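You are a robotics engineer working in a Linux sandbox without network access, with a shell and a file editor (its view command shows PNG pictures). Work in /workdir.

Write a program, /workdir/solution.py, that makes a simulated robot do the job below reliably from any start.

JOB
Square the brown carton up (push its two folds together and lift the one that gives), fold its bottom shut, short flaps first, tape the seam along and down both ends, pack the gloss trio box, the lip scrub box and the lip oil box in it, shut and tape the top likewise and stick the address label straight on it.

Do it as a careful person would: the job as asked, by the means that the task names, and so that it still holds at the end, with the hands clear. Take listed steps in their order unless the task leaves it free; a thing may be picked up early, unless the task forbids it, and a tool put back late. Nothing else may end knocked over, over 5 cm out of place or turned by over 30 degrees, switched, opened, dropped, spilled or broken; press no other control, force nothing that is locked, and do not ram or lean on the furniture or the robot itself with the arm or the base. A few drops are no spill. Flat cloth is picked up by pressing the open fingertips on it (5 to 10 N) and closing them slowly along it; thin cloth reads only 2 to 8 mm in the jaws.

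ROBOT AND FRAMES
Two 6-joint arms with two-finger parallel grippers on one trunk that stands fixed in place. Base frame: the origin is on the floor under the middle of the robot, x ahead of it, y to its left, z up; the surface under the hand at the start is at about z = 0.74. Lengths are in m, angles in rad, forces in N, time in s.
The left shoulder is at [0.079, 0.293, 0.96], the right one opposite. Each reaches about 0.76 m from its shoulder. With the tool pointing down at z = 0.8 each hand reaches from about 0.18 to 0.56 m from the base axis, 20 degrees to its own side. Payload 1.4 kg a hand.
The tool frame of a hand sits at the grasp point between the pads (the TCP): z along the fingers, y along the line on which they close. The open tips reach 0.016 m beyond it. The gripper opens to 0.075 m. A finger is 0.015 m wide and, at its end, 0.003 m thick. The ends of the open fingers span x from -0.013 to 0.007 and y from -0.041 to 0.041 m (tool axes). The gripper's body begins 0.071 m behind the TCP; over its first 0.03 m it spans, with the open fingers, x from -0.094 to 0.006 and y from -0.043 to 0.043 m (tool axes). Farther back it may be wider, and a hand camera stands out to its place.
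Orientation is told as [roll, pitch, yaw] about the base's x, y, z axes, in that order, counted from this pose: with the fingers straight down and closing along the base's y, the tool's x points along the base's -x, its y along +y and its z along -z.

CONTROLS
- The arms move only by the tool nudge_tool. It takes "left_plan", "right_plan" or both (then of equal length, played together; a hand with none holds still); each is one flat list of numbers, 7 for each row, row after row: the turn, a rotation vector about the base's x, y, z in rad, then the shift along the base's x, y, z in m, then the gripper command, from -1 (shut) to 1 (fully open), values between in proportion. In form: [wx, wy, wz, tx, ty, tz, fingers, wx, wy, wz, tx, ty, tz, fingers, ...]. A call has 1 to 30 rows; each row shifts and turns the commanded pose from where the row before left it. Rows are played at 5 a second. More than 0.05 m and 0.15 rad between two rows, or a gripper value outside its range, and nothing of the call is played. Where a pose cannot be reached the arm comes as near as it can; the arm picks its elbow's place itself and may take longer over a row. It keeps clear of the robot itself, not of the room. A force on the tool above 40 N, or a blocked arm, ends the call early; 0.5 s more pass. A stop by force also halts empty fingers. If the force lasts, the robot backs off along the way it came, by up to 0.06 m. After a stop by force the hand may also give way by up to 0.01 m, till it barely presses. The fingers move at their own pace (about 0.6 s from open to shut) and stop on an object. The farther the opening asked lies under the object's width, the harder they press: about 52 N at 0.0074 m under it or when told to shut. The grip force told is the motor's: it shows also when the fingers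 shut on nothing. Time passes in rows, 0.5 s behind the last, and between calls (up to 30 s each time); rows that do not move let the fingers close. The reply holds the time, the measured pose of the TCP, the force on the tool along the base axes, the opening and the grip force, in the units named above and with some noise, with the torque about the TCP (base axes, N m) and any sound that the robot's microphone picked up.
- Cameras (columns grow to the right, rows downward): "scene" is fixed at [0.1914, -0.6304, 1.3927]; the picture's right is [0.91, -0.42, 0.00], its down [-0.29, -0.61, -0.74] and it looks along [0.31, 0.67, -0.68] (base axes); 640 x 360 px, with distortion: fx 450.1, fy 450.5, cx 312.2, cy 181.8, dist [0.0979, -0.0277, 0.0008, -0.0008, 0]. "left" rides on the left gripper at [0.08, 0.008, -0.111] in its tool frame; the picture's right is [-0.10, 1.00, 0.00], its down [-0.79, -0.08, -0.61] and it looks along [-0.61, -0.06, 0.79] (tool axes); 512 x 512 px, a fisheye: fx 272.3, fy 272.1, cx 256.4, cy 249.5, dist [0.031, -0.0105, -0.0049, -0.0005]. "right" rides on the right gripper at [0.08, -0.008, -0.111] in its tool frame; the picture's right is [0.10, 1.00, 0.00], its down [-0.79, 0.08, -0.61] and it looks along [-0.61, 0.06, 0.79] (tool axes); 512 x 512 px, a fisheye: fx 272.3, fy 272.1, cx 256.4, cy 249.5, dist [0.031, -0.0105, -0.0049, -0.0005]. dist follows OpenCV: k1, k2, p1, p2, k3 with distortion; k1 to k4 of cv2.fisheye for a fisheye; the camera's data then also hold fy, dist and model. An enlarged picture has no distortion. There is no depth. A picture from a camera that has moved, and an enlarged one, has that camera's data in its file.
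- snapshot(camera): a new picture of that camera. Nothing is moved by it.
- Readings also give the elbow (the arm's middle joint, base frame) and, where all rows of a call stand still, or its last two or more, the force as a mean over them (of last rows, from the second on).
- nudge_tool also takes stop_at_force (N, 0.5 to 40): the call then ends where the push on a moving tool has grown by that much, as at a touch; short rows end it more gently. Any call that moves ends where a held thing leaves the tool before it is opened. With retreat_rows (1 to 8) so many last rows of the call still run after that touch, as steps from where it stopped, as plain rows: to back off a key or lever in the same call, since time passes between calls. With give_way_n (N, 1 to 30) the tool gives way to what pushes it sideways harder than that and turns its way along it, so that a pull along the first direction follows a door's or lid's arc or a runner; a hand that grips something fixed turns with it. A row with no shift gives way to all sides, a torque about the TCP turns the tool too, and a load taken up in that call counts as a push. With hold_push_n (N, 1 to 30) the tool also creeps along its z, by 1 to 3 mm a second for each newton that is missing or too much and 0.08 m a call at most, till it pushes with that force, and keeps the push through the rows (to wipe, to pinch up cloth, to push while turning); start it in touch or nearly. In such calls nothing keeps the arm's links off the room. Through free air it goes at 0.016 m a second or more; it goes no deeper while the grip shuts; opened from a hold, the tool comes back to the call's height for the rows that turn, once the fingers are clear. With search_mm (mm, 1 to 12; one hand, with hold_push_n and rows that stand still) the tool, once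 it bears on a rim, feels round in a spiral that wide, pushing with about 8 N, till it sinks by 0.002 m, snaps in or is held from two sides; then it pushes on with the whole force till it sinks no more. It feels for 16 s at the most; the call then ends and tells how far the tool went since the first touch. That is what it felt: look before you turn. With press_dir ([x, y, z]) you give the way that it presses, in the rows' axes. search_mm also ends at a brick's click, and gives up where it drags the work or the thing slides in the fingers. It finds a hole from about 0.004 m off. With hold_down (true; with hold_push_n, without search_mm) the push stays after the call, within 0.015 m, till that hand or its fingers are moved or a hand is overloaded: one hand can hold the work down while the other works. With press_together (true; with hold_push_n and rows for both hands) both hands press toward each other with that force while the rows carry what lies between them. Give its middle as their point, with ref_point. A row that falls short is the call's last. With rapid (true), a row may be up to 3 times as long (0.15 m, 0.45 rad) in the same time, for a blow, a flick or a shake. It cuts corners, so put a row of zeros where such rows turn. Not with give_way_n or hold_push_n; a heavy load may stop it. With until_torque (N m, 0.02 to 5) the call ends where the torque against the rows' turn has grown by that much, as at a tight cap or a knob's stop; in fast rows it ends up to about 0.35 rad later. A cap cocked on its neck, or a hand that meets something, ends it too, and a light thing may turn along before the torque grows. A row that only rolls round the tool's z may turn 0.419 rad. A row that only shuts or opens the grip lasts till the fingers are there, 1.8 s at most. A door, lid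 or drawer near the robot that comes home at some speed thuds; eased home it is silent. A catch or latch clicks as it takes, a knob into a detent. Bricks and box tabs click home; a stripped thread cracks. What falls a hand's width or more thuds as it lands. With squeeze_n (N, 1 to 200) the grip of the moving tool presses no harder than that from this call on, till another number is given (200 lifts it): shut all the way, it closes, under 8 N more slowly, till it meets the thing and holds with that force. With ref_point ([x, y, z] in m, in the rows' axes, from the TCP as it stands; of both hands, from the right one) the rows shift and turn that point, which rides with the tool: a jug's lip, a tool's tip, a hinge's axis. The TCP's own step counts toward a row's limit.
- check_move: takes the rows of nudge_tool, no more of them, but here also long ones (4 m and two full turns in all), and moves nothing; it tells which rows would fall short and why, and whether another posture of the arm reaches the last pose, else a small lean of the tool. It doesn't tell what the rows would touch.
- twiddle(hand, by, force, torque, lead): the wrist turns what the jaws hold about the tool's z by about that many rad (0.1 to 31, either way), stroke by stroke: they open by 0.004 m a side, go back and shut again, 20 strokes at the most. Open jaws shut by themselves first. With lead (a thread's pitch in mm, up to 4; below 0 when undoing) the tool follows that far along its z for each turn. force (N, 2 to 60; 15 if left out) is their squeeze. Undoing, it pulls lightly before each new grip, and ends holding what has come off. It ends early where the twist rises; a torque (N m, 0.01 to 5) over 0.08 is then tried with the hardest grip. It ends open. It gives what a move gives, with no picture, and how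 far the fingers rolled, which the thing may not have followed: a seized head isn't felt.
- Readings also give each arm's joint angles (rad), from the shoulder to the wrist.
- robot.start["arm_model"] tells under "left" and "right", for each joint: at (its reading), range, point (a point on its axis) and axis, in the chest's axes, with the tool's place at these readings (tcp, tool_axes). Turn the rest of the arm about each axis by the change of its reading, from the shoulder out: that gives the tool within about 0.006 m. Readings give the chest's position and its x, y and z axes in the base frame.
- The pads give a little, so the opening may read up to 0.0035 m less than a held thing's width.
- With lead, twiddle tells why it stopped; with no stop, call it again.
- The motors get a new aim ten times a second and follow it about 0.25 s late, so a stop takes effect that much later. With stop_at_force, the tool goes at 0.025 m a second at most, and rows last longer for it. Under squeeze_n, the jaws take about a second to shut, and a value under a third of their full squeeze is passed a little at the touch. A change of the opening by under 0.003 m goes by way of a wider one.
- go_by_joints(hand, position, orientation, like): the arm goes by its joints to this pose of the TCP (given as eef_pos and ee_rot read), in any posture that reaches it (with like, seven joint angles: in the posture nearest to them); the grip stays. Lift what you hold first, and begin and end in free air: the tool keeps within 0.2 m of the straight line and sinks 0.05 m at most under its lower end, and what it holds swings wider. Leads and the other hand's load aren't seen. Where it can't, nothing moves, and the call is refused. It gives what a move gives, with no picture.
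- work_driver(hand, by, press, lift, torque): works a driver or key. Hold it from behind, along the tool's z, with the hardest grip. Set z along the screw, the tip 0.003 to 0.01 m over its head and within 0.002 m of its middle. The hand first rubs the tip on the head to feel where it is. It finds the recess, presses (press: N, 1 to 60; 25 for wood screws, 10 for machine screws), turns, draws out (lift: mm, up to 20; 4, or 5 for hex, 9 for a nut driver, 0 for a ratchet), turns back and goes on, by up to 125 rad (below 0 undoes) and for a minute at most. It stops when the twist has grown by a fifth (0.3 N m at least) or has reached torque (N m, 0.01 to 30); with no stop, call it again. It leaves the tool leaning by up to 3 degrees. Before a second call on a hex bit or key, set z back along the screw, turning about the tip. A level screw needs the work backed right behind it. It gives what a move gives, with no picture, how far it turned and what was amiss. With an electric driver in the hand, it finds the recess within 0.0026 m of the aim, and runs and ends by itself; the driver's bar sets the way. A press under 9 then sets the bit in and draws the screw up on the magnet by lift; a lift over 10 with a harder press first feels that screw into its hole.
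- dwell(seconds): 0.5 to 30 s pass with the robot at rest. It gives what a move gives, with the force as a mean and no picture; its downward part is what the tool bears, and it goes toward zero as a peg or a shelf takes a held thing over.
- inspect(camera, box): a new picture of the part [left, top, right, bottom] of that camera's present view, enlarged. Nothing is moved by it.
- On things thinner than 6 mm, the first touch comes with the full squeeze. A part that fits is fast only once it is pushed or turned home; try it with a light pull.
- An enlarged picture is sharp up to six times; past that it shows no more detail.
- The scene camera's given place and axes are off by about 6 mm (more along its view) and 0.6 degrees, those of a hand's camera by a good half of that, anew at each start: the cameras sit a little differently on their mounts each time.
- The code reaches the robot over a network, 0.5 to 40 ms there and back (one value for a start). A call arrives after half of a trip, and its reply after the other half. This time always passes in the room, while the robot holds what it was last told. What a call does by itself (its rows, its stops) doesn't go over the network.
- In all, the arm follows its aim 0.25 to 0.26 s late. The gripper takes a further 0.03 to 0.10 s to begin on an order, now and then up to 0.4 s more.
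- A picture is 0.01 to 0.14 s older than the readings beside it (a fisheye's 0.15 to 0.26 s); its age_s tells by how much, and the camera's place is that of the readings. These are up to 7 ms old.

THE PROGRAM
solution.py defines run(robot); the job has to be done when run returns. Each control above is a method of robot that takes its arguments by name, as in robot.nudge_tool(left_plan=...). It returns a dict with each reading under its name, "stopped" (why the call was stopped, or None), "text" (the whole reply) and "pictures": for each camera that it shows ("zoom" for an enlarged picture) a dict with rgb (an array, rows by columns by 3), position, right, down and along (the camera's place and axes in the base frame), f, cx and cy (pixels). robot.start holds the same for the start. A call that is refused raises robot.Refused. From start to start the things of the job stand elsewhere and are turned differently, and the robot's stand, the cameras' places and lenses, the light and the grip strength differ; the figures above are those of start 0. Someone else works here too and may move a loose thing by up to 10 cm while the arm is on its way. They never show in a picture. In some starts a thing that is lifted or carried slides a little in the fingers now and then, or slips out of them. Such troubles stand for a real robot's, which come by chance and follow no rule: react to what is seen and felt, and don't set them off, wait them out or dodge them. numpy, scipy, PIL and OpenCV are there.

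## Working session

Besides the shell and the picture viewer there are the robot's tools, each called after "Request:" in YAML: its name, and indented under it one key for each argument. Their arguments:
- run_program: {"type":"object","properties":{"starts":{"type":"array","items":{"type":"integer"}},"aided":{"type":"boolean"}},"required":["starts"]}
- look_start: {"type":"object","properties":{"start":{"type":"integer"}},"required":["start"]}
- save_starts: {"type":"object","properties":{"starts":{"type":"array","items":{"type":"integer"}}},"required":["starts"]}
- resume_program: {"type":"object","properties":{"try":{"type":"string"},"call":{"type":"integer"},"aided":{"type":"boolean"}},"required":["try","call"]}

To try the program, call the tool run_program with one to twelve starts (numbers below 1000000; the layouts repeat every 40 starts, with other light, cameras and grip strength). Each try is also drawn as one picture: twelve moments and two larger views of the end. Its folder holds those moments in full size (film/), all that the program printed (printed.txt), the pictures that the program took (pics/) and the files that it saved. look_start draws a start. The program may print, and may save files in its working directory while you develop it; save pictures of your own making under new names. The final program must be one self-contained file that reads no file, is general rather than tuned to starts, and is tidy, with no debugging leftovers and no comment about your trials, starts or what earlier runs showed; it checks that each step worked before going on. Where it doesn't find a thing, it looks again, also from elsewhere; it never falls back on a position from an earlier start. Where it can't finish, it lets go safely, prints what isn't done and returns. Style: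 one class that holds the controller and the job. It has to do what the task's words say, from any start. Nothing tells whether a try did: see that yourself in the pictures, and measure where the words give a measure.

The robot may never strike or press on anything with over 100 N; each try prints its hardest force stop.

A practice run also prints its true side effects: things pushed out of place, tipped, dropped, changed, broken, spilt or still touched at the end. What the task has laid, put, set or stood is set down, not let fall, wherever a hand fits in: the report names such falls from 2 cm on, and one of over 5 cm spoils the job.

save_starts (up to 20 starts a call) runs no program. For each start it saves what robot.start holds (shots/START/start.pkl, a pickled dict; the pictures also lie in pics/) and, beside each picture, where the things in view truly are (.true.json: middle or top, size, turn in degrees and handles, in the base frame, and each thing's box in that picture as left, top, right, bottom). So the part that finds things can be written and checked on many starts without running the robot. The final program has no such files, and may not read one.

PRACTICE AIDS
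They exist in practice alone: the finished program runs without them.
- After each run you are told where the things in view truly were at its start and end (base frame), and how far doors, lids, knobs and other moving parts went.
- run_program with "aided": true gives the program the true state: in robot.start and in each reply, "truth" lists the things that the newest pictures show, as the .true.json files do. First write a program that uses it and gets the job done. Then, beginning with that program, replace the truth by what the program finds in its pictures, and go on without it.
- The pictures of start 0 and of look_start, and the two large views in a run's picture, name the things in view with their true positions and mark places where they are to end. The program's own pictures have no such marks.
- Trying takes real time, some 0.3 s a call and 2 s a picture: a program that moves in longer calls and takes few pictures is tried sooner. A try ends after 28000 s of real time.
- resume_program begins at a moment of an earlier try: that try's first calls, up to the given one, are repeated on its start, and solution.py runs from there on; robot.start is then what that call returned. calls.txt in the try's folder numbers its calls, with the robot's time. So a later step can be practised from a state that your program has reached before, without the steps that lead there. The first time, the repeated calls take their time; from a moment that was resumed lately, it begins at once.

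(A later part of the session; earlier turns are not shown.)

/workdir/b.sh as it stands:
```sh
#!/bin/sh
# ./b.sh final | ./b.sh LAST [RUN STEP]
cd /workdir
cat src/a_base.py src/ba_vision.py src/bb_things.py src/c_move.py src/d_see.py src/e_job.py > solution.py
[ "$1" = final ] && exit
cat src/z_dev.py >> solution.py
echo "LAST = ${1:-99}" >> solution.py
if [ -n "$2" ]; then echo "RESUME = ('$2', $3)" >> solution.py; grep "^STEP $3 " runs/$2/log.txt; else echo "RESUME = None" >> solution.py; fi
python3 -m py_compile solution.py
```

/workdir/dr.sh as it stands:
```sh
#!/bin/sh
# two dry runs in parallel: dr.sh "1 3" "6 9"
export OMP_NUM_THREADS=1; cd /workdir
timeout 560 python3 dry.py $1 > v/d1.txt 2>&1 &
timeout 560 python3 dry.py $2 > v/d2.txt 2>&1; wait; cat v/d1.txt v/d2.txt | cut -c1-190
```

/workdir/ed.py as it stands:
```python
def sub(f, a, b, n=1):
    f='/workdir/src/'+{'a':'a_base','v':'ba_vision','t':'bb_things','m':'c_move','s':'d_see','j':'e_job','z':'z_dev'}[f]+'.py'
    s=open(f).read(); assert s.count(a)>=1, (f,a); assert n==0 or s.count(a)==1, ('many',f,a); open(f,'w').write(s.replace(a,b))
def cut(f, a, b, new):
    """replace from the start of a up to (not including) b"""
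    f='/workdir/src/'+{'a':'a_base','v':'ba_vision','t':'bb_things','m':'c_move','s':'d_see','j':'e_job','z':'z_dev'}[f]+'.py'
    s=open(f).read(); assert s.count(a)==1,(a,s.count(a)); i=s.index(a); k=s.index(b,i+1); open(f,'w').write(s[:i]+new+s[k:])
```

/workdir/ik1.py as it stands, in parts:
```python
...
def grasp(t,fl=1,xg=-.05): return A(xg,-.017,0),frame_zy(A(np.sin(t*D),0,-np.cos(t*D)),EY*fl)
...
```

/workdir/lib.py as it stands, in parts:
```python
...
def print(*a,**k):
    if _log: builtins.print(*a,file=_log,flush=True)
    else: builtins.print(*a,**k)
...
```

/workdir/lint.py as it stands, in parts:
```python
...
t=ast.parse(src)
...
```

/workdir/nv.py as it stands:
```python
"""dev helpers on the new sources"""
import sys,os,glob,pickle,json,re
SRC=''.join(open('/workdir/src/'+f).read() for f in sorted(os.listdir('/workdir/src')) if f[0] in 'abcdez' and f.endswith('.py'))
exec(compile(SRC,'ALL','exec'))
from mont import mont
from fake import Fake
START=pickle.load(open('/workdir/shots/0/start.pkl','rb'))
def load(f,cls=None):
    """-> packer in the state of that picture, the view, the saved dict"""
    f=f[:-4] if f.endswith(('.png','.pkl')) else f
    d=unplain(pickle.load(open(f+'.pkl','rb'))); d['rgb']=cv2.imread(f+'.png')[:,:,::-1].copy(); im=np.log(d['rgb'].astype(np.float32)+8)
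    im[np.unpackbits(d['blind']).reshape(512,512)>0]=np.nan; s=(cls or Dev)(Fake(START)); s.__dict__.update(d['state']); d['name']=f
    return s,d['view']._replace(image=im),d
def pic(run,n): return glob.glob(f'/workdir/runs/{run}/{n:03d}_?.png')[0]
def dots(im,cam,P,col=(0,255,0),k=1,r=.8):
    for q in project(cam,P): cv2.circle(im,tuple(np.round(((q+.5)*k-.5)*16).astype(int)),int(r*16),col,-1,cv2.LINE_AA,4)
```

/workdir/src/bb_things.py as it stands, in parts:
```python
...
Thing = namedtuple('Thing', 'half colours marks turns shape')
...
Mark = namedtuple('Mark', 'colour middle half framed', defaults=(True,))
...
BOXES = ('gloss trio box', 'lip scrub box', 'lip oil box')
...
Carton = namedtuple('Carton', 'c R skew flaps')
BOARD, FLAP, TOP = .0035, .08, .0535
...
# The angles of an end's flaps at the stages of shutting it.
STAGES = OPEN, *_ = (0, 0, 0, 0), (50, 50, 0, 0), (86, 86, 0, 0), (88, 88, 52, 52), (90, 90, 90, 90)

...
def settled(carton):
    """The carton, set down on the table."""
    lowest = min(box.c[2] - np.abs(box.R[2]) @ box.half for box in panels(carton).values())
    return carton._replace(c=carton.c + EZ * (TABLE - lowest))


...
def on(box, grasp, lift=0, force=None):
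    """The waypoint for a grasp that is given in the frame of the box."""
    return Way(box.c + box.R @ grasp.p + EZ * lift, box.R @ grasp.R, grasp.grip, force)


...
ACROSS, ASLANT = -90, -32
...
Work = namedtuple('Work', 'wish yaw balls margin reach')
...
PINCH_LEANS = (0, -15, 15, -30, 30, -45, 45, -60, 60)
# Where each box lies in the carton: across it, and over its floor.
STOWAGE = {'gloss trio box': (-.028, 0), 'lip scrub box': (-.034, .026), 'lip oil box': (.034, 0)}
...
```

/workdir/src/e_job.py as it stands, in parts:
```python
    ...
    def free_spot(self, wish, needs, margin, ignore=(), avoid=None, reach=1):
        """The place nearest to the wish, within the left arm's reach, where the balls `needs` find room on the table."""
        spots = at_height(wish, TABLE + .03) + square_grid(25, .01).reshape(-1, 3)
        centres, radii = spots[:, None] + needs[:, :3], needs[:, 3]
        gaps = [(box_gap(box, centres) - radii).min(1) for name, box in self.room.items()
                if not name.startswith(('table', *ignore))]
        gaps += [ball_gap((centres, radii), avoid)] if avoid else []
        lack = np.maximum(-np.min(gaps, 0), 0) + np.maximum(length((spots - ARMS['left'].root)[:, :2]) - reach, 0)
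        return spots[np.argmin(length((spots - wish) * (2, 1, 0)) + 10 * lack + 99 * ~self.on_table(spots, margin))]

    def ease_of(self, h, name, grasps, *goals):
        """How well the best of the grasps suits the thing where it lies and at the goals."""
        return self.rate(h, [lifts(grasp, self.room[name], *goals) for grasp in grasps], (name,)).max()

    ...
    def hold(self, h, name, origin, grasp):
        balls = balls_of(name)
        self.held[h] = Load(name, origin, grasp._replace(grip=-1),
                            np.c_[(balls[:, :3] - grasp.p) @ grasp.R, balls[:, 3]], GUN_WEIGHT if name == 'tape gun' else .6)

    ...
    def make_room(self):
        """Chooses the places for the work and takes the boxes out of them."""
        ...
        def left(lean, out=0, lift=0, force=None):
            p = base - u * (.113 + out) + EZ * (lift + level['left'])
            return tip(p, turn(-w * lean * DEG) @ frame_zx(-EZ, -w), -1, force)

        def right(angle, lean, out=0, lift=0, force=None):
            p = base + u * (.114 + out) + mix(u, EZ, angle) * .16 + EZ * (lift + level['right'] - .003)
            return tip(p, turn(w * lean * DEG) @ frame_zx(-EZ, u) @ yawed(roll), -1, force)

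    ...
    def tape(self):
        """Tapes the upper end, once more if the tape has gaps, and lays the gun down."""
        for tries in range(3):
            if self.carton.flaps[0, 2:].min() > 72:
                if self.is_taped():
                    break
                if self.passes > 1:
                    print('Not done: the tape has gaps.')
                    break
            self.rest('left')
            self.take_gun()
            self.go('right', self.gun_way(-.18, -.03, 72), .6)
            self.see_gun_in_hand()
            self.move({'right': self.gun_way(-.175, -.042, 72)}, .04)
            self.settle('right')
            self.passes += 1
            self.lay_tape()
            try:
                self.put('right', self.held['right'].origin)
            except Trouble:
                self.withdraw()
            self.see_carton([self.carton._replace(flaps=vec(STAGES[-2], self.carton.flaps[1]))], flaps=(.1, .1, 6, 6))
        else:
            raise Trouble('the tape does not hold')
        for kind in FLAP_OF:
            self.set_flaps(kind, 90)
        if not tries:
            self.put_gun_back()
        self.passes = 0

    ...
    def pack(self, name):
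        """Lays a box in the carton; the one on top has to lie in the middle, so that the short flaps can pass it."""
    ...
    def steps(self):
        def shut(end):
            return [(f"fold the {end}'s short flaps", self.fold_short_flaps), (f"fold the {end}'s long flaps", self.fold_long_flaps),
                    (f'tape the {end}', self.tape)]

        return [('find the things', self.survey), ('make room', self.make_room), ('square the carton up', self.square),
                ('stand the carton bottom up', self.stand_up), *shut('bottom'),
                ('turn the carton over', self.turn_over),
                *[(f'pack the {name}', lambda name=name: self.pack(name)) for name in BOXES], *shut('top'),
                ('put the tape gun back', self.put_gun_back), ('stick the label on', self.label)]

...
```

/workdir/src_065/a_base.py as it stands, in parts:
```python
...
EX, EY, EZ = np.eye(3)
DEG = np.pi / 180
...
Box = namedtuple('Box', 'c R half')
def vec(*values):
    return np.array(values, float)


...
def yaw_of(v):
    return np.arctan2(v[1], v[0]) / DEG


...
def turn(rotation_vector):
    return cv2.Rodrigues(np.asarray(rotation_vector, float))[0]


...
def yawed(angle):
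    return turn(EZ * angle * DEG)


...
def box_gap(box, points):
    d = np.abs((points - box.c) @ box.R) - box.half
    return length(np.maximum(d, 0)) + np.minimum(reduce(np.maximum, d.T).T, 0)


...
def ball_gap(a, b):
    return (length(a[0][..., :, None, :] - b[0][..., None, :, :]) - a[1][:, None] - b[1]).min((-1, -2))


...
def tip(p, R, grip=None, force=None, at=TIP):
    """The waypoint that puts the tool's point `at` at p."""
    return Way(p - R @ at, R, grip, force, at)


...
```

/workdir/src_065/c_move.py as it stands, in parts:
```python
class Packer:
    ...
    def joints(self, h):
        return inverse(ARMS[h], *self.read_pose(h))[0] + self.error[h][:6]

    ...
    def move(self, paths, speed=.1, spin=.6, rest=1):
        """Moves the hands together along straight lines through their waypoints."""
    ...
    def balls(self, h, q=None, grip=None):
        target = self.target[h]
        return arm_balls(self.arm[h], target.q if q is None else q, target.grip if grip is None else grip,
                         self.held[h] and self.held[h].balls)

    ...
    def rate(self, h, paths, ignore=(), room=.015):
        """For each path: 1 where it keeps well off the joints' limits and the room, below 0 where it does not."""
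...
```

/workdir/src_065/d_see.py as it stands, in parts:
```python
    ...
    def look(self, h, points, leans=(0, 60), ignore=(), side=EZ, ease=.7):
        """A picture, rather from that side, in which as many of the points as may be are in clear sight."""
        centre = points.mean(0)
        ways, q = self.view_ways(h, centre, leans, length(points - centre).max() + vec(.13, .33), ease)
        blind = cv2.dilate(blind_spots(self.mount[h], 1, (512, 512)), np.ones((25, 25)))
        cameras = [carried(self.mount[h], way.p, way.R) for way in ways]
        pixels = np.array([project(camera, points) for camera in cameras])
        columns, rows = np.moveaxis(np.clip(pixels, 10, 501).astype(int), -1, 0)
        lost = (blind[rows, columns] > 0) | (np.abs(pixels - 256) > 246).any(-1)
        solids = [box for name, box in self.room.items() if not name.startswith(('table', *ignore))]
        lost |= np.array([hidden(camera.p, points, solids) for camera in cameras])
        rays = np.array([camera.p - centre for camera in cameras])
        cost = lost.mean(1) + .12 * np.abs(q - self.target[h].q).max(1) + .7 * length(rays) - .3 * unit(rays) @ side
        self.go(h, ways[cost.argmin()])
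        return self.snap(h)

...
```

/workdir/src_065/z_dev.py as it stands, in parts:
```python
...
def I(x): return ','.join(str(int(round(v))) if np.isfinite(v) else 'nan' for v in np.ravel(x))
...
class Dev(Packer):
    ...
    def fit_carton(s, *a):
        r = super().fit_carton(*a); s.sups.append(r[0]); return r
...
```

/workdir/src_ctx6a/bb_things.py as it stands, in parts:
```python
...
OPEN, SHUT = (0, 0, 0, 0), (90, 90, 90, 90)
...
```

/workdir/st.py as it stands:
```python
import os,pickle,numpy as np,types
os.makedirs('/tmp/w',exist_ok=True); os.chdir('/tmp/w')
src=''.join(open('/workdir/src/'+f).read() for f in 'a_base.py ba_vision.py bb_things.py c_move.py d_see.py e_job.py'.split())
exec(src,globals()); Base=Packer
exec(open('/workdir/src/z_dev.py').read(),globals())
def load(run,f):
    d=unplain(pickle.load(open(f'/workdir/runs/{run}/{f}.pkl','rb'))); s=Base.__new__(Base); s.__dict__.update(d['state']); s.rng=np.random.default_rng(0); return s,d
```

View /workdir/v/m.png

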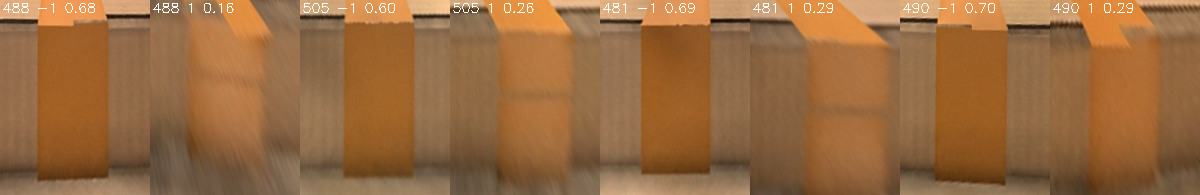

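```bash
cd /workdir; cat te.py | cut -c1-200; grep -h " seam" runs/065_start{488,505,508,481,482,484,487,490,492,494}/log.txt
```

```text
from nv import *
# te.py RUN... : both end walls at the end of the job, rectified (0.5 mm/px)
out=[]
for run in sys.argv[1:]:
    L=open(f'runs/{run}/log.txt').read()
    if 'STEP 14' not in L: continue
    i=L.index('STEP 14'); n0=int(re.findall(r'#(\d+)',L[:i])[-1])
    fs=sorted(glob.glob(f'runs/{run}/[0-9]*_?.png')); row=[]; data=[load(f) for f in fs[n0-4:]]
    for k in (-1,1):
        best=(-1,None)
        for i,(s,v,d) in enumerate(data):
            c,R,_,_=s.carton; cam=s.camera(v); mid=c+R[:,0]*k*.1135
            px=project(cam,mid[None])[0]
            if not (20<px[0]<490 and 20<px[1]<490) or np.isnan(v.image[int(px[1]),int(px[0]),0]): continue
            q=unit(cam.p-mid)@R[:,0]*k
            if q>best[0]: best=(q,i)
        if best[1] is None: row.append(np.zeros((195,150,3),np.uint8)); continue
        s,v,d=data[best[1]]; c,R,_,_=s.carton; cam=s.camera(v)
        y,z=np.meshgrid(np.linspace(-.05,.05,150),np.linspace(.065,-.065,195)); P=c+np.stack([y*0+k*.1135,y,z],-1)@R.T
        px=project(cam,P).astype(np.float32); im=cv2.remap(d['rgb'][:,:,::-1].copy(),px[...,0],px[...,1],cv2.INTER_CUBIC)
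        im=np.clip(im*(150/np.median(im[...,2])),0,255).astype(np.uint8); cv2.putText(im,f'{run[9:]} {k} {best[0]:.2f}',(2,12),0,.45,(255,255,255),1); row.append(im)
    out.append(np.hstack(row))
while len(out)%4: out.append(out[0]*0)
cv2.imwrite('v/m.png',np.vstack([np.hstack(out[i:i+4]) for i in range(0,len(out),4)]))
  #60 seam ###########################################################
  #104 seam ###########################################################
  #74 seam ###########################################################
  #112 seam ###########################################################
  #90 seam ###########################################################
  #129 seam ###########################################################
  #58 seam ###########################################################
  #99 seam ###########################################################
  #58 seam ###########################################################
  #96 seam ###########################################################
  #58 seam ###########################################################
  #96 seam ###################################################.#######
  #57 seam ###########################################################
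  #58 seam ###########################################################
  #96 seam ###########################################################
  #56 seam ###########################################################
  #94 seam ###########################################################
  #54 seam ###########################################################
  #93 seam ######################################################.####
```

```bash
cd /workdir; for r in runs/065_start*; do echo $r $(grep "^END\|^STEP 15" $r/log.txt | tail -1 | cut -c1-60) $(date -r $r/step0.pkl +%H:%M 2>/dev/null) $(date -r $r/log.txt +%H:%M) $(date -r $r/film.png +%H:%M); done; ./b.sh 99; (./dr.sh "6" "9" > v/dr.txt 2>&1 &) ; awk 'length>130{print FILENAME":"FNR": "$0}' src/a_base.py src/ba_vision.py src/bb_things.py src/c_move.py src/d_see.py src/e_job.py
```

```text
runs/065_start481 END call 749 t1527 real 2441 13:00 13:40 00:00
runs/065_start482 END call 748 t1564 real 2400 13:00 13:40 00:00
runs/065_start484 END call 745 t1558 real 2379 13:01 13:41 00:00
runs/065_start486 END call 307 t574 real 804 13:01 13:14 00:00
runs/065_start487 END call 648 t1351 real 1937 13:00 13:33 00:00
runs/065_start488 END call 781 t1648 real 2613 13:00 13:43 00:00
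runs/065_start489 END call 1324 t2730 real 4307 13:00 14:12 00:00
runs/065_start490 END call 737 t1540 real 2360 13:01 13:40 00:00
runs/065_start492 END call 751 t1551 real 2500 13:00 13:41 00:00
runs/065_start494 END call 720 t1505 real 2416 13:00 13:40 00:00
runs/065_start505 END call 785 t1636 real 2468 13:01 13:42 00:00
runs/065_start508 END call 909 t1854 real 2784 13:00 13:47 00:00
src/bb_things.py:70:     'leaflet': Thing(vec(.21, .03, 0), [], [Mark('white', (0, .03, 0), (.21, .03)), Mark('wood', (0, -.015, 0), (.21, .015), False)],
src/bb_things.py:209:         'packing': Work('short flaps', ACROSS, np.array([[x, y, 0, .06] for x in (-.075, .075) for y in (-.045, .045)]), .085, .445)}
src/c_move.py:180:         gaps.append(ball_gap((centres[..., :-11, :], radii[:-11]), (joints[..., 1:2, :] * (1 - t) + joints[..., 2:3, :] * t, t[:, 0] * 0 + .052)))
src/d_see.py:304:                     fits.append(self.fit_carton(Carton(c + vec(x, y, 0), yawed(yaw) @ R, *angles), views, skew + 3 * tries, flaps))
src/e_job.py:127:         """Carries a box to a free spot where a hand with these leans can take it; one that is hard to grasp is only drawn nearer."""
src/e_job.py:196:         self.zone = np.vstack([box.c + balls[:, :3] @ box.R.T for box, balls in zone]), np.hstack([balls[:, 3] for _, balls in zone])
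src/e_job.py:269:         self.move({'left': left(left_lean, .011, 0, -EZ * 2.5), 'right': right(start, right_lean, .015, 0, -EZ * 2.5 * flat)}, .04, rest=2)
src/e_job.py:317:                               *[on(state, grasp, lift, EZ * lies) for state, lift in stages], on(goal, grasp), on(goal, grasp, .05)])
src/e_job.py:318:         scores = np.array([np.minimum(self.rate(h, [ways[:2] for ways in paths], ('arm',), .006), self.rate(h, paths, ('carton', 'arm')))
src/e_job.py:382:             states = [settled(self.carton._replace(c=spot.c, R=yawed(yaw - yaw_of(axis)) @ turn(-axis * angle * DEG) @ self.carton.R))
src/e_job.py:453:             options[h] = [R for k in (0, .6, 1.2) for R in fan(inward * .9 + away * k - EZ, along, (13,), (0, 180, 30, -30, 150, 210))]
src/e_job.py:494:             mix(-EZ, u * np.sign(u @ (self.carton.c - ARMS[h].root)), lean), u, (10,), (0, 180, 30, -30, 150, 210))] for h in HANDS}
src/e_job.py:594:         return tip(self.carton.c + self.carton.R @ vec(-along, -.004, TOP + over), np.c_[nose, up, np.cross(nose, up)] @ grasp.R, -1,
src/e_job.py:617:         """Takes the left hand off the seam's far end and sets it beside the part that is taped; tells that hold and one on the seam."""
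src/e_job.py:636:         self.move({'right': way, 'left': hold._replace(force=hold.force - ahead * max(force @ ahead, force @ ahead / 2))}, .04, .3)
src/e_job.py:839:             return [(f"fold the {end}'s short flaps", self.fold_short_flaps), (f"fold the {end}'s long flaps", self.fold_long_flaps),
```

```bash
cd /workdir; sed -n '/def see_carton/,$p' src/d_see.py
```

```text
    def see_carton(self, others=(), skew=2, flaps=3):
        """Takes the carton's place and angles from new pictures; it may also be in one of the other states."""
        for tries in range(4):
            states = [self.carton, *others]
            points = np.vstack([corners(box) for box in panels(self.carton).values()])
            views = [self.look(h, points, (25, 65), ['carton']) for h in HANDS]
            fits = [self.fit_carton(state, views, skew, flaps) for state in states]
            if max(fit[0] for fit in fits) < .45:
                for c, R, *angles in states * (24 * (1 + min(tries, 1)) // len(states)):
                    x, y, yaw = self.rng.normal(size=3) * (.06, .06, 12 + 20 * tries)
                    fits.append(self.fit_carton(Carton(c + vec(x, y, 0), yawed(yaw) @ R, *angles), views, skew + 3 * tries, flaps))
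            support, carton, cameras = max(fits, key=lambda fit: fit[0])
            if support > .3 and carton.R[2, 2] > .5 and carton.flaps[0, 2:].min() < 80:
                scanned = self.scan_flaps(carton, views, cameras)
                if np.abs(scanned.flaps - carton.flaps).max() > 10:
                    support, carton, _ = self.fit_carton(scanned, views, 2, 3)
            if support > .36 and self.on_table(carton.c, .03):
                self.set_carton(faced_up(carton))
            if support > .38 and length(carton.c - states[0].c) < .05 and length(turn_of(carton.R @ states[0].R.T)) < .5:
                return views
        raise Trouble('the carton is not seen clearly')

    def bare_seam(self):
        """For places 5 mm apart, along the seam and down both ends: whether they look like the card beside them."""
        (c, R, _, _), contrast = self.carton, np.nan
        along, across = np.meshgrid(np.linspace(-.145, .145, 59), (-.045, -.011, .011, .045))
        points = c + np.stack([np.clip(along, -.114, .114), across, TOP - np.maximum(np.abs(along) - .114, 0)], -1) @ R.T
        normals = np.where(np.abs(along[..., None]) > .114, np.sign(along[..., None]) * R[:, 0], EZ)
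        for h, k in zip(HANDS, (-1, 1)):
            view = self.look(h, points[:, along[0] * k > .02].reshape(-1, 3), (25, 80), (), R[:, 0] * k * 4 + EZ * 2, .5)
            tint = self.tints_at(view, points, [Box(c, R, vec(.113, .083, .053))])
            tint[dot(unit(self.camera(view).p - points), normals) < .3] = np.nan
            contrast = np.fmax(contrast, length((tint[1:3] - tint[::3]) * (.3, 1, 1)).min(0))
        return contrast < .08

    def is_taped(self):
        return np.convolve(self.bare_seam(), np.ones(3)).max() < 3

    def see_packed(self, name):
        """How far a box lies beside its place in the carton, as far as that matters; None if its colour is not seen there."""
        c, R, _, _ = self.carton
        points = c + square_grid(20, .005) * (1, .7, 0) @ R.T
        for side in (0, -1, 1):
            view = self.look('left', points[::8, ::8].reshape(-1, 3), (0, 25), side=EZ + R[:, 1] * side)
            if np.sum(likeness(self.tints_at(view, points, panels(self.carton).values()), THINGS[name].colours[0]) > .25) > 35:
                break
        else:
            return None
        if name != 'lip scrub box':
            return np.zeros(3)
        place = stowed(self.carton, name)
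        top, score = self.seek('lip scrub top', [view], place._replace(c=place.c + EZ * place.half[2]), .03, range(-15, 16, 5))
        top, fit = self.fit_thing('lip scrub top', top, [view], .004, 14, WOBBLE / 20)
        _, carton, (camera,) = self.fit_carton(self.carton, [view], 1, 3)
        middle = camera.p + camera.R @ ((top.c - fit.cameras[0].p) @ fit.cameras[0].R)
        return (middle - stowed(carton, name).c) * (1, 1, 0) * (score > .2)
```

```bash
cd /workdir; sleep 100; cat v/d1.txt v/d2.txt | cut -c1-140; python3 - <<'E'
from ed import *
sub('t',"""    'leaflet': Thing(vec(.21, .03, 0), [], [Mark(""","""    'leaflet': Thing(vec(.21, .03, 0), [],
                     [Mark(""")
sub('t',"""        'packing': Work('short flaps', ACROSS, np.array([[x, y, 0, .06] for x in (-.075, .075) for y in (-.045, .045)]), .085, .445)}""",
"""        'packing': Work('short flaps', ACROSS, np.array(list(product((-.075, .075), (-.045, .045), [0], [.06]))), .085, .445)}""")
sub('m',"""        gaps.append(ball_gap((centres[..., :-11, :], radii[:-11]), (joints[..., 1:2, :] * (1 - t) + joints[..., 2:3, :] * t, t[:, 0] * 0 + .052)))
""","""        upper_arm = joints[..., 1:2, :] * (1 - t) + joints[..., 2:3, :] * t, np.full(len(t), .052)
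        gaps.append(ball_gap((centres[..., :-11, :], radii[:-11]), upper_arm))
""")
sub('s',"""                    fits.append(self.fit_carton(Carton(c + vec(x, y, 0), yawed(yaw) @ R, *angles), views, skew + 3 * tries, flaps))
""","""                    guess = Carton(c + vec(x, y, 0), yawed(yaw) @ R, *angles)
                    fits.append(self.fit_carton(guess, views, skew + 3 * tries, flaps))
""")
sub('j','''"""Carries a box to a free spot where a hand with these leans can take it; one that is hard to grasp is only drawn nearer."""''',
'''"""Carries a box to a free spot where a hand with these leans can take it; one that is hard to grasp is drawn nearer."""''')
sub('j',"""        self.zone = np.vstack([box.c + balls[:, :3] @ box.R.T for box, balls in zone]), np.hstack([balls[:, 3] for _, balls in zone])
""","""        self.zone = (np.vstack([box.c + balls[:, :3] @ box.R.T for box, balls in zone]),
                     np.hstack([balls[:, 3] for _, balls in zone]))
""")
sub('j',"""        self.move({'left': left(left_lean, .011, 0, -EZ * 2.5), 'right': right(start, right_lean, .015, 0, -EZ * 2.5 * flat)}, .04, rest=2)
""","""        self.move({'left': left(left_lean, .011, 0, -EZ * 2.5),
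                   'right': right(start, right_lean, .015, 0, -EZ * 2.5 * flat)}, .04, rest=2)
""")
sub('j',"""                              *[on(state, grasp, lift, EZ * lies) for state, lift in stages], on(goal, grasp), on(goal, grasp, .05)])
        scores = np.array([np.minimum(self.rate(h, [ways[:2] for ways in paths], ('arm',), .006), self.rate(h, paths, ('carton', 'arm')))
""","""                              *[on(state, grasp, lift, EZ * lies) for state, lift in stages],
                              on(goal, grasp), on(goal, grasp, .05)])
        scores = np.array([np.minimum(self.rate(h, [ways[:2] for ways in paths], ('arm',), .006),
                                      self.rate(h, paths, ('carton', 'arm')))
""")
sub('j',"""            states = [settled(self.carton._replace(c=spot.c, R=yawed(yaw - yaw_of(axis)) @ turn(-axis * angle * DEG) @ self.carton.R))
""","""            swing = yawed(yaw - yaw_of(axis))
            states = [settled(self.carton._replace(c=spot.c, R=swing @ turn(-axis * angle * DEG) @ self.carton.R))
""")
sub('j',"along, (13,), (0, 180, 30, -30, 150, 210))]","along, (13,), FLAP_ROLLS)]")
sub('j',"u, (10,), (0, 180, 30, -30, 150, 210))] for h","u, (10,), FLAP_ROLLS)] for h")
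sub('t',"# Where each box lies in the carton","# The rolls of a hand that pushes a flap with the side of its fingers.\nFLAP_ROLLS = (0, 180, 30, -30, 150, 210)\n# Where each box lies in the carton")
sub('j',"""        return tip(self.carton.c + self.carton.R @ vec(-along, -.004, TOP + over), np.c_[nose, up, np.cross(nose, up)] @ grasp.R, -1,
                   force,""","""        return tip(self.carton.c + self.carton.R @ vec(-along, -.004, TOP + over), np.c_[nose, up, np.cross(nose, up)] @ grasp.R,
                   -1, force,""")
sub('j','''"""Takes the left hand off the seam's far end and sets it beside the part that is taped; tells that hold and one on the seam."""''',
'''"""Moves the left hand from the seam's far end to beside the taped part; tells that hold and one on the seam."""''')
sub('j',"""        self.move({'right': way, 'left': hold._replace(force=hold.force - ahead * max(force @ ahead, force @ ahead / 2))}, .04, .3)
""","""        counter = hold._replace(force=hold.force - ahead * max(force @ ahead, force @ ahead / 2))
        self.move({'right': way, 'left': counter}, .04, .3)
""")
sub('j',"""            return [(f"fold the {end}'s short flaps", self.fold_short_flaps), (f"fold the {end}'s long flaps", self.fold_long_flaps),
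                    (f'tape the {end}', self.tape)]""","""            return [(f"fold the {end}'s short flaps", self.fold_short_flaps),
                    (f"fold the {end}'s long flaps", self.fold_long_flaps), (f'tape the {end}', self.tape)]""")
sub('j',"lambda name=name: self.pack(name))","partial(self.pack, name))")
E
python3 lint.py; sed -n 1,26p src/a_base.py; grep -n "pack\|steps" src/z_dev.py | cut -c1-200; ./b.sh 99; ./dr.sh "16" "3" | cut -c1-140
```

```text
== layout 6
   spots {'squar': '39,-17', 'short': '39,-1', 'long ': '35,-20', 'packi': '39,0'}
Traceback (most recent call last):
  File "/workdir/dry.py", line 81, in <module>
    print('== layout',n); s=Dry(Fake(pickle.load(open(f'shots/{n}/start.pkl','rb')))); s.n=n; s.w=0; s.told=set(); s.work(); print('   sim',
                                                                                                                   ~~~~~~^^
  File "/workdir/dry.py", line 71, in work
    if not s.attempt(*x): return
           ~~~~~~~~~^^^^
  File "/workdir/dry.py", line 74, in attempt
    try: step()
         ~~~~^^
  File "ALL", line 1576, in square
  File "ALL", line 1587, in open_tube
  File "ALL", line 1568, in lay_flat
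  File "/workdir/dry.py", line 28, in slide
    print('   slide',name,I(box.c[:2]*1e3),I(yaw_of(box.R[:,0])),'->',I(goal.c[:2]*1e3),[I(x[0][:2]*100)+f'/{x[1]}/{x[2]}' for x in holds.va
                                                                                           ~~~~^^^^
TypeError: 'int' object is not subscriptable
== layout 9
   spots {'squar': '40,-14', 'short': '39,-1', 'long ': '35,-10', 'packi': '39,0'}
Traceback (most recent call last):
  File "/workdir/dry.py", line 81, in <module>
    print('== layout',n); s=Dry(Fake(pickle.load(open(f'shots/{n}/start.pkl','rb')))); s.n=n; s.w=0; s.told=set(); s.work(); print('   sim',
                                                                                                                   ~~~~~~^^
  File "/workdir/dry.py", line 71, in work
    if not s.attempt(*x): return
           ~~~~~~~~~^^^^
  File "/workdir/dry.py", line 74, in attempt
    try: step()
         ~~~~^^
  File "ALL", line 1576, in square
  File "ALL", line 1587, in open_tube
  File "ALL", line 1568, in lay_flat
  File "/workdir/dry.py", line 28, in slide
    print('   slide',name,I(box.c[:2]*1e3),I(yaw_of(box.R[:,0])),'->',I(goal.c[:2]*1e3),[I(x[0][:2]*100)+f'/{x[1]}/{x[2]}' for x in holds.va
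                                                                                           ~~~~^^^^
TypeError: 'int' object is not subscriptable
unused def run
unused def __init__
unused const _
unused in model {'eye'}
unused in model {'eye'}
classes ['Trouble', 'Packer']
lines 2248 max 130 {100: 277, 120: 68, 130: 0, 135: 0, 140: 0}
"""Squares up a flat carton, shuts and tapes its bottom, packs three boxes, shuts and tapes its top and labels it.

Lengths are in m. Angles are in degrees, except joint angles and rotation vectors, which are in rad.
"""
import re
from collections import namedtuple
from contextlib import suppress
from functools import cache, partial, reduce
from itertools import product

import cv2
import numpy as np
from scipy.ndimage import gaussian_filter1d, maximum_filter1d
from scipy.spatial.transform import Rotation

EX, EY, EZ = np.eye(3)
DEG = np.pi / 180
HANDS = ('left', 'right')
OTHER = {'left': 'right', 'right': 'left'}
TABLE = .74


class Trouble(Exception):
    """A step did not go as it should."""


76:        pickle.dump(plain(dict(view=v._replace(image=None), blind=np.packbits(np.isnan(v.image[..., 0])), truth=s.robot.truth, fresh=s.robot.fresh, state=s.state(), where=caller(3))), open(name + '
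115:    def see_packed(s, name):
116:        r = super().see_packed(name); t = tube_true(s.robot.fresh, s.true_tube); T = s.robot.truth
118:        log(f'  #{s.pics} packed', r is not None and I(r @ s.carton.R * 1e3), *[f"{n.split()[1]} {I((vec(*T[n]['centre']) - t.c) @ t.R * 1e3)} {wrap(T[n]['yaw'] - yaw_of(t.R[:, 0]), 90):.0f}" for 
150:    def steps(s): return super().steps()[s.first:s.last_step + 1]
155:        i = [x[0] for x in Packer.steps(s)].index(name); s.mark(i, name)
== layout 16
   spots {'squar': '45,-14', 'short': '44,-1', 'long ': '47,-4', 'packi': '43,6'}
Traceback (most recent call last):
  File "/workdir/dry.py", line 81, in <module>
    print('== layout',n); s=Dry(Fake(pickle.load(open(f'shots/{n}/start.pkl','rb')))); s.n=n; s.w=0; s.told=set(); s.work(); print('   sim',
                                                                                                                   ~~~~~~^^
  File "/workdir/dry.py", line 71, in work
    if not s.attempt(*x): return
           ~~~~~~~~~^^^^
  File "/workdir/dry.py", line 74, in attempt
    try: step()
         ~~~~^^
  File "ALL", line 1582, in square
  File "ALL", line 1593, in open_tube
  File "ALL", line 1574, in lay_flat
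  File "/workdir/dry.py", line 28, in slide
    print('   slide',name,I(box.c[:2]*1e3),I(yaw_of(box.R[:,0])),'->',I(goal.c[:2]*1e3),[I(x[0][:2]*100)+f'/{x[1]}/{x[2]}' for x in holds.va
                                                                                           ~~~~^^^^
TypeError: 'int' object is not subscriptable
== layout 3
   spots {'squar': '29,-23', 'short': '37,-12', 'long ': '42,-15', 'packi': '32,-6'}
Traceback (most recent call last):
  File "/workdir/dry.py", line 81, in <module>
    print('== layout',n); s=Dry(Fake(pickle.load(open(f'shots/{n}/start.pkl','rb')))); s.n=n; s.w=0; s.told=set(); s.work(); print('   sim',
                                                                                                                   ~~~~~~^^
  File "/workdir/dry.py", line 71, in work
    if not s.attempt(*x): return
           ~~~~~~~~~^^^^
  File "/workdir/dry.py", line 74, in attempt
    try: step()
         ~~~~^^
  File "ALL", line 1582, in square
  File "ALL", line 1593, in open_tube
  File "ALL", line 1574, in lay_flat
  File "/workdir/dry.py", line 28, in slide
    print('   slide',name,I(box.c[:2]*1e3),I(yaw_of(box.R[:,0])),'->',I(goal.c[:2]*1e3),[I(x[0][:2]*100)+f'/{x[1]}/{x[2]}' for x in holds.va
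                                                                                           ~~~~^^^^
TypeError: 'int' object is not subscriptable
```

```bash
cd /workdir; sed -i "s#I(x\[0\]\[:2\]\*100)+f'/{x\[1\]}/{x\[2\]}'#I(x[1][:2]*100)+f'/{x[2]}/{x[3]}/{x[0]}'#" dry.py; (./dr.sh "6" "9" > v/dr.txt 2>&1 &); sed -n '/^def settled/,/^def on(/p' src/bb_things.py; sed -n '/def fit_carton/,/def see_carton/p' src/d_see.py
```

```text
def settled(carton):
    """The carton, set down on the table."""
    lowest = min(box.c[2] - np.abs(box.R[2]) @ box.half for box in panels(carton).values())
    return carton._replace(c=carton.c + EZ * (TABLE - lowest))


def lying(flat, skew):
    """The tube that the flat carton makes when its lower wall stays in place; its bottom counts as the upper end."""
    u, w, _ = flat.R.T
    return settled(Carton(flat.c - u * .08 * (1 - sin(skew)), np.c_[u, EZ, -w], skew, np.zeros((2, 4))))


def tipped(carton, angle):
    """The lying carton, tipped up about the far rim of its lower wall."""
    rim, tilt = carton.c - carton.R @ vec(0, .08, .13), turn(-carton.R[:, 0] * angle * DEG)
    return carton._replace(c=rim + tilt @ (carton.c - rim), R=tilt @ carton.R)


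def faced_up(carton):
    """A standing carton with the end that is on top as its upper end and its long axis pointing to the right."""
    c, R, skew, flaps = carton
    if R[2, 2] < -.5:
        R, skew, flaps = R * vec(1, -1, -1), -skew, flaps[::-1, [0, 1, 3, 2]]
    if R[2, 2] > .5 and R[:, 0] @ heading(-60) < 0:
        R, flaps = R * vec(-1, -1, 1), flaps[:, [1, 0, 3, 2]]
    return Carton(c, R, skew, flaps)


def stowed(carton, name, yaw=0):
    """A box at its place in the carton."""
    (across, over), half = STOWAGE[name], THINGS[name].half
    return Box(carton.c + carton.R @ vec(0, across, over + half[2] - .0465), carton.R @ yawed(yaw), half)


def on(box, grasp, lift=0, force=None):
    def fit_carton(self, guess, views, skew, flaps):
        """How well a carton near the guess fits the pictures, that carton and the cameras; skew and flaps are spreads."""
        def carton_at(x):
            return settled(Carton(guess.c + vec(x[0], x[1], 0), yawed(x[2]) @ guess.R, guess.skew + x[3],
                                  guess.flaps + vec(x[4:], OPEN)))

        def model(x, eye):
            boxes = panels(carton_at(x)).values()
            return edges_of(boxes, .016), boxes

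        fit = self.fit(views, [], model, np.r_[.02, .02, 8, skew, np.ones(4) * flaps], 80)
        points = model(fit.x, None)[0].points
        cells = np.vstack([np.rint(project(camera, points) / 20) + 1000 * i for i, camera in enumerate(fit.cameras)])
        support = np.full(len(cells), np.nan)
        np.fmax.at(support, np.unique(cells, axis=0, return_inverse=True)[1].ravel(), fit.support)
        return np.nanmean(support), carton_at(fit.x), fit.cameras

    @staticmethod
    def scan_flaps(carton, views, cameras):
        """The carton with each upper flap at the angle at which its rim and its sides lie best on edges in the pictures."""
        def with_flap(i, angle):
            flaps = carton.flaps.copy()
            flaps[0, i] = angle
            return carton._replace(flaps=flaps)

        def evidence(i, angle):
            solids, total = panels(with_flap(i, angle)), float(abs(angle - carton.flaps[0, i]) < 8)
            c, R, half = solids[f"carton upper {'short' if i < 2 else 'long'} flap {i}"]
            face, side, up = (R * half).T
            edges = joined([part for p in (c + face, c - face) for part in (
                edge(p + up - side, p + up + side, gap=half[1] / 6),
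                *[edge(p + end - up * .4, p + end + up, gap=.014) for end in (side, -side)])])
            for view, camera in zip(views, cameras):
                profiles, seen = edge_profiles(view.image, *trace(camera, edges), edges.kinds, 2)
                found = np.where(seen & ~hidden(camera.p, edges.points, solids.values()), profiles.max(1) - .65, np.nan)
                total += np.nansum(np.fmax(*found.reshape(2, -1)) * np.repeat((1, 1.5), (12, 8)))
            return total

        for i in (3, 2, 1, 0):
            if i > 1 or carton.flaps[0, 2:].min() < 70:
                carton = with_flap(i, max(range(-24, 104, 2), key=partial(evidence, i)))
        return carton

    def see_carton(self, others=(), skew=2, flaps=3):
```

```bash
cd /workdir; python3 - <<'E'
from ed import *
sub('t',"""        R, flaps = R * vec(-1, -1, 1), flaps[:, [1, 0, 3, 2]]
    return Carton(c, R, skew, flaps)
""","""        R, flaps = R * vec(-1, -1, 1), flaps[:, [1, 0, 3, 2]]
    shut_below = R[2, 2] > .5 and flaps[1].mean() > 60
    return settled(Carton(c, R, skew, vec(flaps[0], SHUT) if shut_below else flaps))
""")
sub('t',"STAGES = OPEN, *_ = (0, 0, 0, 0), (50, 50, 0, 0), (86, 86, 0, 0), (88, 88, 52, 52), (90, 90, 90, 90)",
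"OPEN, FOLDED, SHUT = (0, 0, 0, 0), (88, 88, 52, 52), (90, 90, 90, 90)\nSTAGES = OPEN, (50, 50, 0, 0), (86, 86, 0, 0), FOLDED, SHUT")
sub('j',"vec(STAGES[-2], self.carton.flaps[1])","vec(FOLDED, self.carton.flaps[1])")
E
grep -n "SHUT\|FOLDED\|STAGES" src/*.py | cut -c1-120; sleep 110; cat v/d1.txt v/d2.txt | cut -c1-140; ./b.sh 99;  ./dr.sh "16" "3" | cut -c1-140
```

```text
src/bb_things.py:81:OPEN, FOLDED, SHUT = (0, 0, 0, 0), (88, 88, 52, 52), (90, 90, 90, 90)
src/bb_things.py:82:STAGES = OPEN, (50, 50, 0, 0), (86, 86, 0, 0), FOLDED, SHUT
src/bb_things.py:128:    return settled(Carton(c, R, skew, vec(flaps[0], SHUT) if shut_below else flaps))
src/e_job.py:717:            self.see_carton([self.carton._replace(flaps=vec(FOLDED, self.carton.flaps[1]))], flaps=(.1,
src/e_job.py:886:                    self.see_carton([self.carton._replace(flaps=vec(stage, self.carton.flaps[1])) for s
== layout 6
   spots {'squar': '39,-17', 'short': '39,-1', 'long ': '35,-20', 'packi': '39,0'}
   slide flat carton 332,-288 -152 -> 330,-240 ['-16,0/38/90/0', '16,0/-28/-90/0'] {'label feeder': 10}
   slide flat carton 330,-240 -90 -> 390,-170 ['-16,0/10/0/0', '16,0/10/0/0'] {}
      ! meet:992 right {'trunk': -13} j 4 13
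      ! roll:1747 right {'trunk': -6} j 3 6
      ! roll:1750 right {} j 4 0
      roll -0.1 18 (33, 1, 5) (47, 1, 65)
      pair beside_gun:1952 100,11 gap 9
      ! roll_on:1990 right {'trunk': -8} j 3 1
      ! lay_tape:2038 right {'trunk': -10} j 3 3
      ! lay_tape:2042 right {'trunk': -11} j 3 7
      ! label:2170 left {'trunk': -7} j 5 50
   sim 1298 calls 524
== layout 9
   spots {'squar': '40,-14', 'short': '39,-1', 'long ': '35,-10', 'packi': '39,0'}
   slide flat carton 383,-270 -106 -> 400,-140 ['-16,0/10/90/0', '16,0/10/0/0'] {'leaflet': -6, 'label feeder': -6}
      ! roll_on:1990 right {'mast': -7} j 5 35
      ! lay_tape:2038 right {'mast': -11} j 3 30
      ! lay_tape:2042 right {'mast': -23} j 5 34
      ! meet:992 right {'trunk': -8} j 3 0
      ! roll:1747 right {'trunk': -16} j 3 -3
      ! roll:1750 right {'trunk': -8} j 3 -2
      roll -0.14 18 (40, 1, 15) (40, -1, 55)
      choose pick:1374 -0.14 [l -0.14 m51 j4@2 {'carton wall 1': -1, 'carton upper short flap 1': -1, 'carton wall 3': -2, 'carton upper lon
   slide gloss trio box 370,10 82 -> 379,59 ['-3,0/-12/45/0'] {'carton lower short flap 0': -1, 'carton wall 1': -1, 'carton lower short fla
      ! meet:992 left {'carton upper short flap 0': -15} j 4 -1
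      ! slide:1438 left {} j 4 1
   slide gloss trio box 379,59 82 -> 462,95 ['-1,1/-12/0/0'] {'carton wall 1': -2, 'carton lower short flap 1': -1, 'carton wall 2': -2, 'ca
      ! slide:1441 left {} j 4 -2
  TROUBLE pack the gloss trio box the left arm cannot reach a place on its way ['pack:2120', 'fetch:1503', 'shift_box:1478', 'rake:1469', 's
   sim 771 calls 320
== layout 16
   spots {'squar': '45,-14', 'short': '44,-1', 'long ': '47,-4', 'packi': '43,6'}
   slide flat carton 515,-211 -114 -> 450,-140 ['-16,0/38/0/0', '16,0/10/0/0'] {}
      roll 0.43 5 (40, 1, 15) (33, -1, 45)
   sim 1238 calls 501
== layout 3
   spots {'squar': '29,-23', 'short': '37,-12', 'long ': '42,-15', 'packi': '32,-6'}
   slide flat carton 467,-258 -63 -> 290,-230 ['-16,0/25/0/0', '16,0/10/45/0'] {'tape gun': -9}
      ! arrive:998 right {'trunk': -25} j 3 3
      ! lead_carton:1682 right {'trunk': -24, 'mast': -11} j 3 0
      ! lead_carton:1688 right {} j 4 2
      roll 0.36 13 (40, -1, 25) (40, -1, 65)
      ! roll:1752 left {'label feeder': -19} j 4 0
      roll -0.03 18 (54, 1, 25) (40, 1, 65)
   slide lip oil box 195,151 -105 -> 269,203 ['1,-1/-28/-45/35'] {}
      ! roll_on:1992 right {'trunk': -4} j 3 5
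   sim 1193 calls 472
```

```bash
cd /workdir; sed -n 14,60p dry.py | cut -c1-230; cat > t72.py <<'E'
from st import *
import sys
for run in sys.argv[1:]:
    s,d=load(run,'step1'); print(run)
    s.locate=lambda n,*h: s.room[n]
    s.pick=lambda h,n,g,*goals: (print('  pick',n,I(s.room[n].c[:2]*1e3),[ (I(x.c[:2]*1000),round(yaw_of(x.R[:,0]))) for x in goals], round(s.ease_of(h,n,g,*goals),2)), s.room.update({n:goals[0]}))
    s.put=lambda *a:None
    s.slide=lambda n,goal,holds,f: (print('  slide',n,I(s.room[n].c[:2]*1e3),I(goal.c[:2]*1000)), s.room.update({n:goal}))
    s.make_room()
    print('  gaps',[round(1000*(box_gap(s.room[n], s.zone[0]) - s.zone[1]).min()) for n in BOXES])
E
python3 t72.py 065_start489 064_start449 065_start486
```

```text
    def see_gun_in_hand(s): pass
    def snap(s,h): return View(h,s.joints(h),s.mount[h],None)
    def tints_at(s,view,points,solids=()): return points*np.nan
    def recognize(s,name,views): return 0
    def see_packed(s,name):
        c,R,_,_=s.carton; s.look('left',(c+square_grid(20,.005)*(1,.7,0)@R.T)[::8,::8].reshape(-1,3),(0,25)); s.k=getattr(s,'k',0)+('scrub' in name); return R[:,0]*.008*(s.k==1 and 'scrub' in name)
    def see_carton(s,*a,**k):
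        points=np.vstack([corners(box) for box in panels(s.carton).values()])
        for h in HANDS: s.look(h,points,(25,65),['carton'])
    def pick(s,h,name,grasps,*g): s.w=2*(HANDLE if name=='tape gun' else THINGS[name]).half[1]; print('   pick',name,I(s.room[name].c[:2]*1e3),I(yaw_of(s.room[name].R[:,0]))) if V else 0; super().pick(h,name,grasps,*g)
    def put(s,h,goal): print('    put',I(goal.c[:2]*1e3),I(yaw_of(goal.R[:,0]))) if V else 0; super().put(h,goal)
    def slide(s,name,goal,holds,force):
        box=s.room[name]; P=np.array([corners(between(box,goal,t)) for t in np.linspace(0,1,12)]); P=np.linspace(P[:,:,None],P[:,None],9)
        gaps={n:round(box_gap(b,P).min()*1e3) for n,b in s.room.items() if n not in(name,'table')}
        print('   slide',name,I(box.c[:2]*1e3),I(yaw_of(box.R[:,0])),'->',I(goal.c[:2]*1e3),[I(x[1][:2]*100)+f'/{x[2]}/{x[3]}/{x[0]}' for x in holds.values()],{n:g for n,g in gaps.items() if g<12}); super().slide(name,goal,holds,f
    def width(s,h): return s.w if h in s.target and s.target[h].grip==-1 else s.reading[h+'_grip_width']
    def roll_on(s,hold,along,over,pitch,*a):
        r=super().roll_on(hold,along,over,pitch,*a); s.heard+='snap'*(pitch==48)
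        return (.1255,over-.02) if along>.117 and over>0 else r
    def choose(s,h,options,path_of,ignore=(),room=.015):
        sc=s.rate(h,[path_of(o) for o in options],ignore,room).max()
        if sc<.35: print('      choose',caller(),round(sc,2),s.why(h,[path_of(o) for o in options],ignore,room))
        return super().choose(h,options,path_of,ignore,room)
    def choose_pair(s,options,path_of,ignore=(),room=.015):
        sc,r=super().rate_pair(options,path_of,ignore,room)
        if sc<-.1: print('      PAIR',caller(),round(sc,2),*[s.why(h,[path_of(h,o) for o in options[h]],ignore+('arm',),room) for h in HANDS])
        r=super().choose_pair(options,path_of,ignore,room); P={h:[path_of(h,r[h])] for h in HANDS}
        sc=[s.rate(h,P[h],ignore+('arm',),room)[0] for h in HANDS]; g=ball_gap(*[s.balls(h,s.postures(h,P[h])[0][0],P[h][0][0].grip) for h in HANDS]).min()
        if min(sc)<.35 or g<.008: print('      pair',caller(),I(vec(*sc)*100),'gap',round(g*1e3))
        return r
    def why(s,h,paths,ignore,room):
        sc=s.rate(h,paths,ignore,room); i=sc.argmax(); q,m=s.postures(h,[paths[i]]); q=q[0]; C,r=s.balls(h,q,paths[0][0].grip); r[FINGER_ENDS]=-1
        g={n:round(float((box_gap(b,C)-r).min())*1e3) for n,b in s.room.items() if not n.startswith(ignore)}
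        if 'arm' not in ignore: g['arm']=round(1e3*ball_gap((C,r),s.balls(OTHER[h])).min()-10)
        L=np.minimum(q-LIMITS[:,0],LIMITS[:,1]-q); k=np.unravel_index(L.argmin(),L.shape)
        return f"[{h[0]} {sc[i]:.2f} m{m.min()/DEG:.0f} j{k[1]+1}@{k[0]} {({n:v for n,v in g.items() if v<6})}]"
    def rate_pair(s,*a):
        r=super().rate_pair(*a)
        if caller().startswith('roll'): s.rolls=getattr(s,'rolls',[])+[r]
        return r
    def roll(s,*a):
        s.rolls=[]
        try: super().roll(*a)
        finally:
            r=max(s.rolls,key=lambda r:r[0])
            if r[0]<.25 or len(s.rolls)>3: print('      roll',round(r[0],2),len(s.rolls),*r[1].values())
    def play(s,targets):
065_start489
  pick gloss trio box 382,36 [('550,230', 172)] 1.0
  pick lip oil box 532,102 [('590,140', 163)] 1.0
  gaps [37, 99, 22]
064_start449
  pick gloss trio box 383,40 [('560,230', 172)] 1.0
  pick lip oil box 530,102 [('590,140', 163)] 1.0
  gaps [42, 99, 22]
065_start486
  pick gloss trio box 487,-10 [('560,250', -6)] 1.0
  gaps [71, 3, 82]
```

```bash
cd /workdir; python3 - <<'E'
from ed import *
sub('j',"""        gaps = [(box_gap(box, centres) - radii).min(1) for name, box in self.room.items()
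                if not name.startswith(('table', *ignore))]
""","""        solids = [box for name, box in self.room.items() if not name.startswith(('table', *ignore))]
        solids += [body_of(self.carton)] if self.carton else []
        gaps = [(box_gap(box, centres) - radii).min(1) for box in solids]
""")
sub('s',"[Box(c, R, vec(.113, .083, .053))]","[body_of(self.carton)]")
sub('t','def settled(carton):','''def body_of(carton):
    """The carton without its flaps, as one solid."""
    return Box(carton.c, carton.R, vec(.113, .083, .053))


def settled(carton):''')
E
grep -n "def box_gap" -A6 src/a_base.py; V=1 ./dr.sh "9" "6" | grep -v "gun\|!" | cut -c1-150
```

```text
99:def box_gap(box, points):
100-    d = np.abs((points - box.c) @ box.R) - box.half
101-    return length(np.maximum(d, 0)) + np.minimum(reduce(np.maximum, d.T).T, 0)
102-
103-
104-def corners(box):
105-    return box.c + (box.half * list(product((-1, 1), repeat=3))) @ box.R.T
== layout 9
  find the things 14 s 0 cpu
   pick gloss trio box 393,40 -165
    put 570,220 171
   pick lip oil box 542,107 -148
    put 590,140 163
   pick lip scrub box 708,58 -84
    put 530,180 -104
   pick lip scrub box 530,180 -104
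    put 530,180 -14
   pick lip scrub box 530,180 -14
    put 530,180 -14
   pick lip scrub box 530,180 -14
    put 530,180 -14
   pick lip scrub box 530,180 -14
    put 530,180 -14
  make room 173 s 10 cpu
   spots {'squar': '40,-14', 'short': '39,-1', 'long ': '35,-10', 'packi': '39,0'}
   slide flat carton 383,-270 -106 -> 400,-140 ['-16,0/10/90/0', '16,0/10/0/0'] {'leaflet': -6, 'label feeder': -6}
  square the carton up 84 s 3 cpu
  stand the carton bottom up 32 s 1 cpu
  fold the bottom's short flaps 88 s 2 cpu
  fold the bottom's long flaps 79 s 2 cpu
    put 47,-550 -29
  tape the bottom 141 s 3 cpu
      roll -0.14 18 (40, 1, 15) (40, -1, 55)
  turn the carton over 75 s 6 cpu
   pick gloss trio box 570,220 171
      choose pick:1382 0.06 [l 0.06 m31 j4@0 {'carton wall 1': 1, 'carton upper short flap 1': 4, 'carton wall 2': 1, 'carton upper long flap 2': 3}]
    put 480,170 -172
   pick gloss trio box 480,170 -172
  pack the gloss trio box 93 s 4 cpu
   pick lip scrub box 530,180 -14
  pack the lip scrub box 74 s 3 cpu
   pick lip oil box 590,140 163
    put 530,190 167
   pick lip oil box 530,190 167
  pack the lip oil box 65 s 2 cpu
  fold the top's short flaps 92 s 2 cpu
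  fold the top's long flaps 75 s 2 cpu
    put 47,-550 -29
  tape the top 141 s 4 cpu
  stick the label on 71 s 1 cpu
   sim 1306 calls 546
== layout 6
  find the things 14 s 0 cpu
   pick gloss trio box 494,-18 -98
    put 580,240 -7
  make room 40 s 2 cpu
   spots {'squar': '39,-17', 'short': '39,-1', 'long ': '35,-20', 'packi': '39,0'}
   slide flat carton 332,-288 -152 -> 330,-240 ['-16,0/38/90/0', '16,0/-28/-90/0'] {'label feeder': 10}
   slide flat carton 330,-240 -90 -> 390,-170 ['-16,0/10/0/0', '16,0/10/0/0'] {}
  square the carton up 108 s 4 cpu
  stand the carton bottom up 40 s 1 cpu
  fold the bottom's short flaps 89 s 2 cpu
  fold the bottom's long flaps 74 s 2 cpu
    put 71,-520 -21
    put 71,-520 -21
  tape the bottom 172 s 4 cpu
      roll -0.1 18 (33, 1, 5) (47, 1, 65)
  turn the carton over 74 s 6 cpu
   pick gloss trio box 580,240 -7
    put 480,180 -16
   pick gloss trio box 480,180 -16
  pack the gloss trio box 95 s 4 cpu
   pick lip scrub box 534,155 -117
    put 530,200 168
   pick lip scrub box 530,200 168
  pack the lip scrub box 111 s 5 cpu
   pick lip oil box 682,16 -44
    put 530,200 -12
   pick lip oil box 530,200 -12
  pack the lip oil box 70 s 2 cpu
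  fold the top's short flaps 90 s 3 cpu
  fold the top's long flaps 76 s 2 cpu
    put 71,-520 -21
  tape the top 155 s 4 cpu
    put 50,-506 -24
  stick the label on 73 s 1 cpu
   sim 1310 calls 524
```

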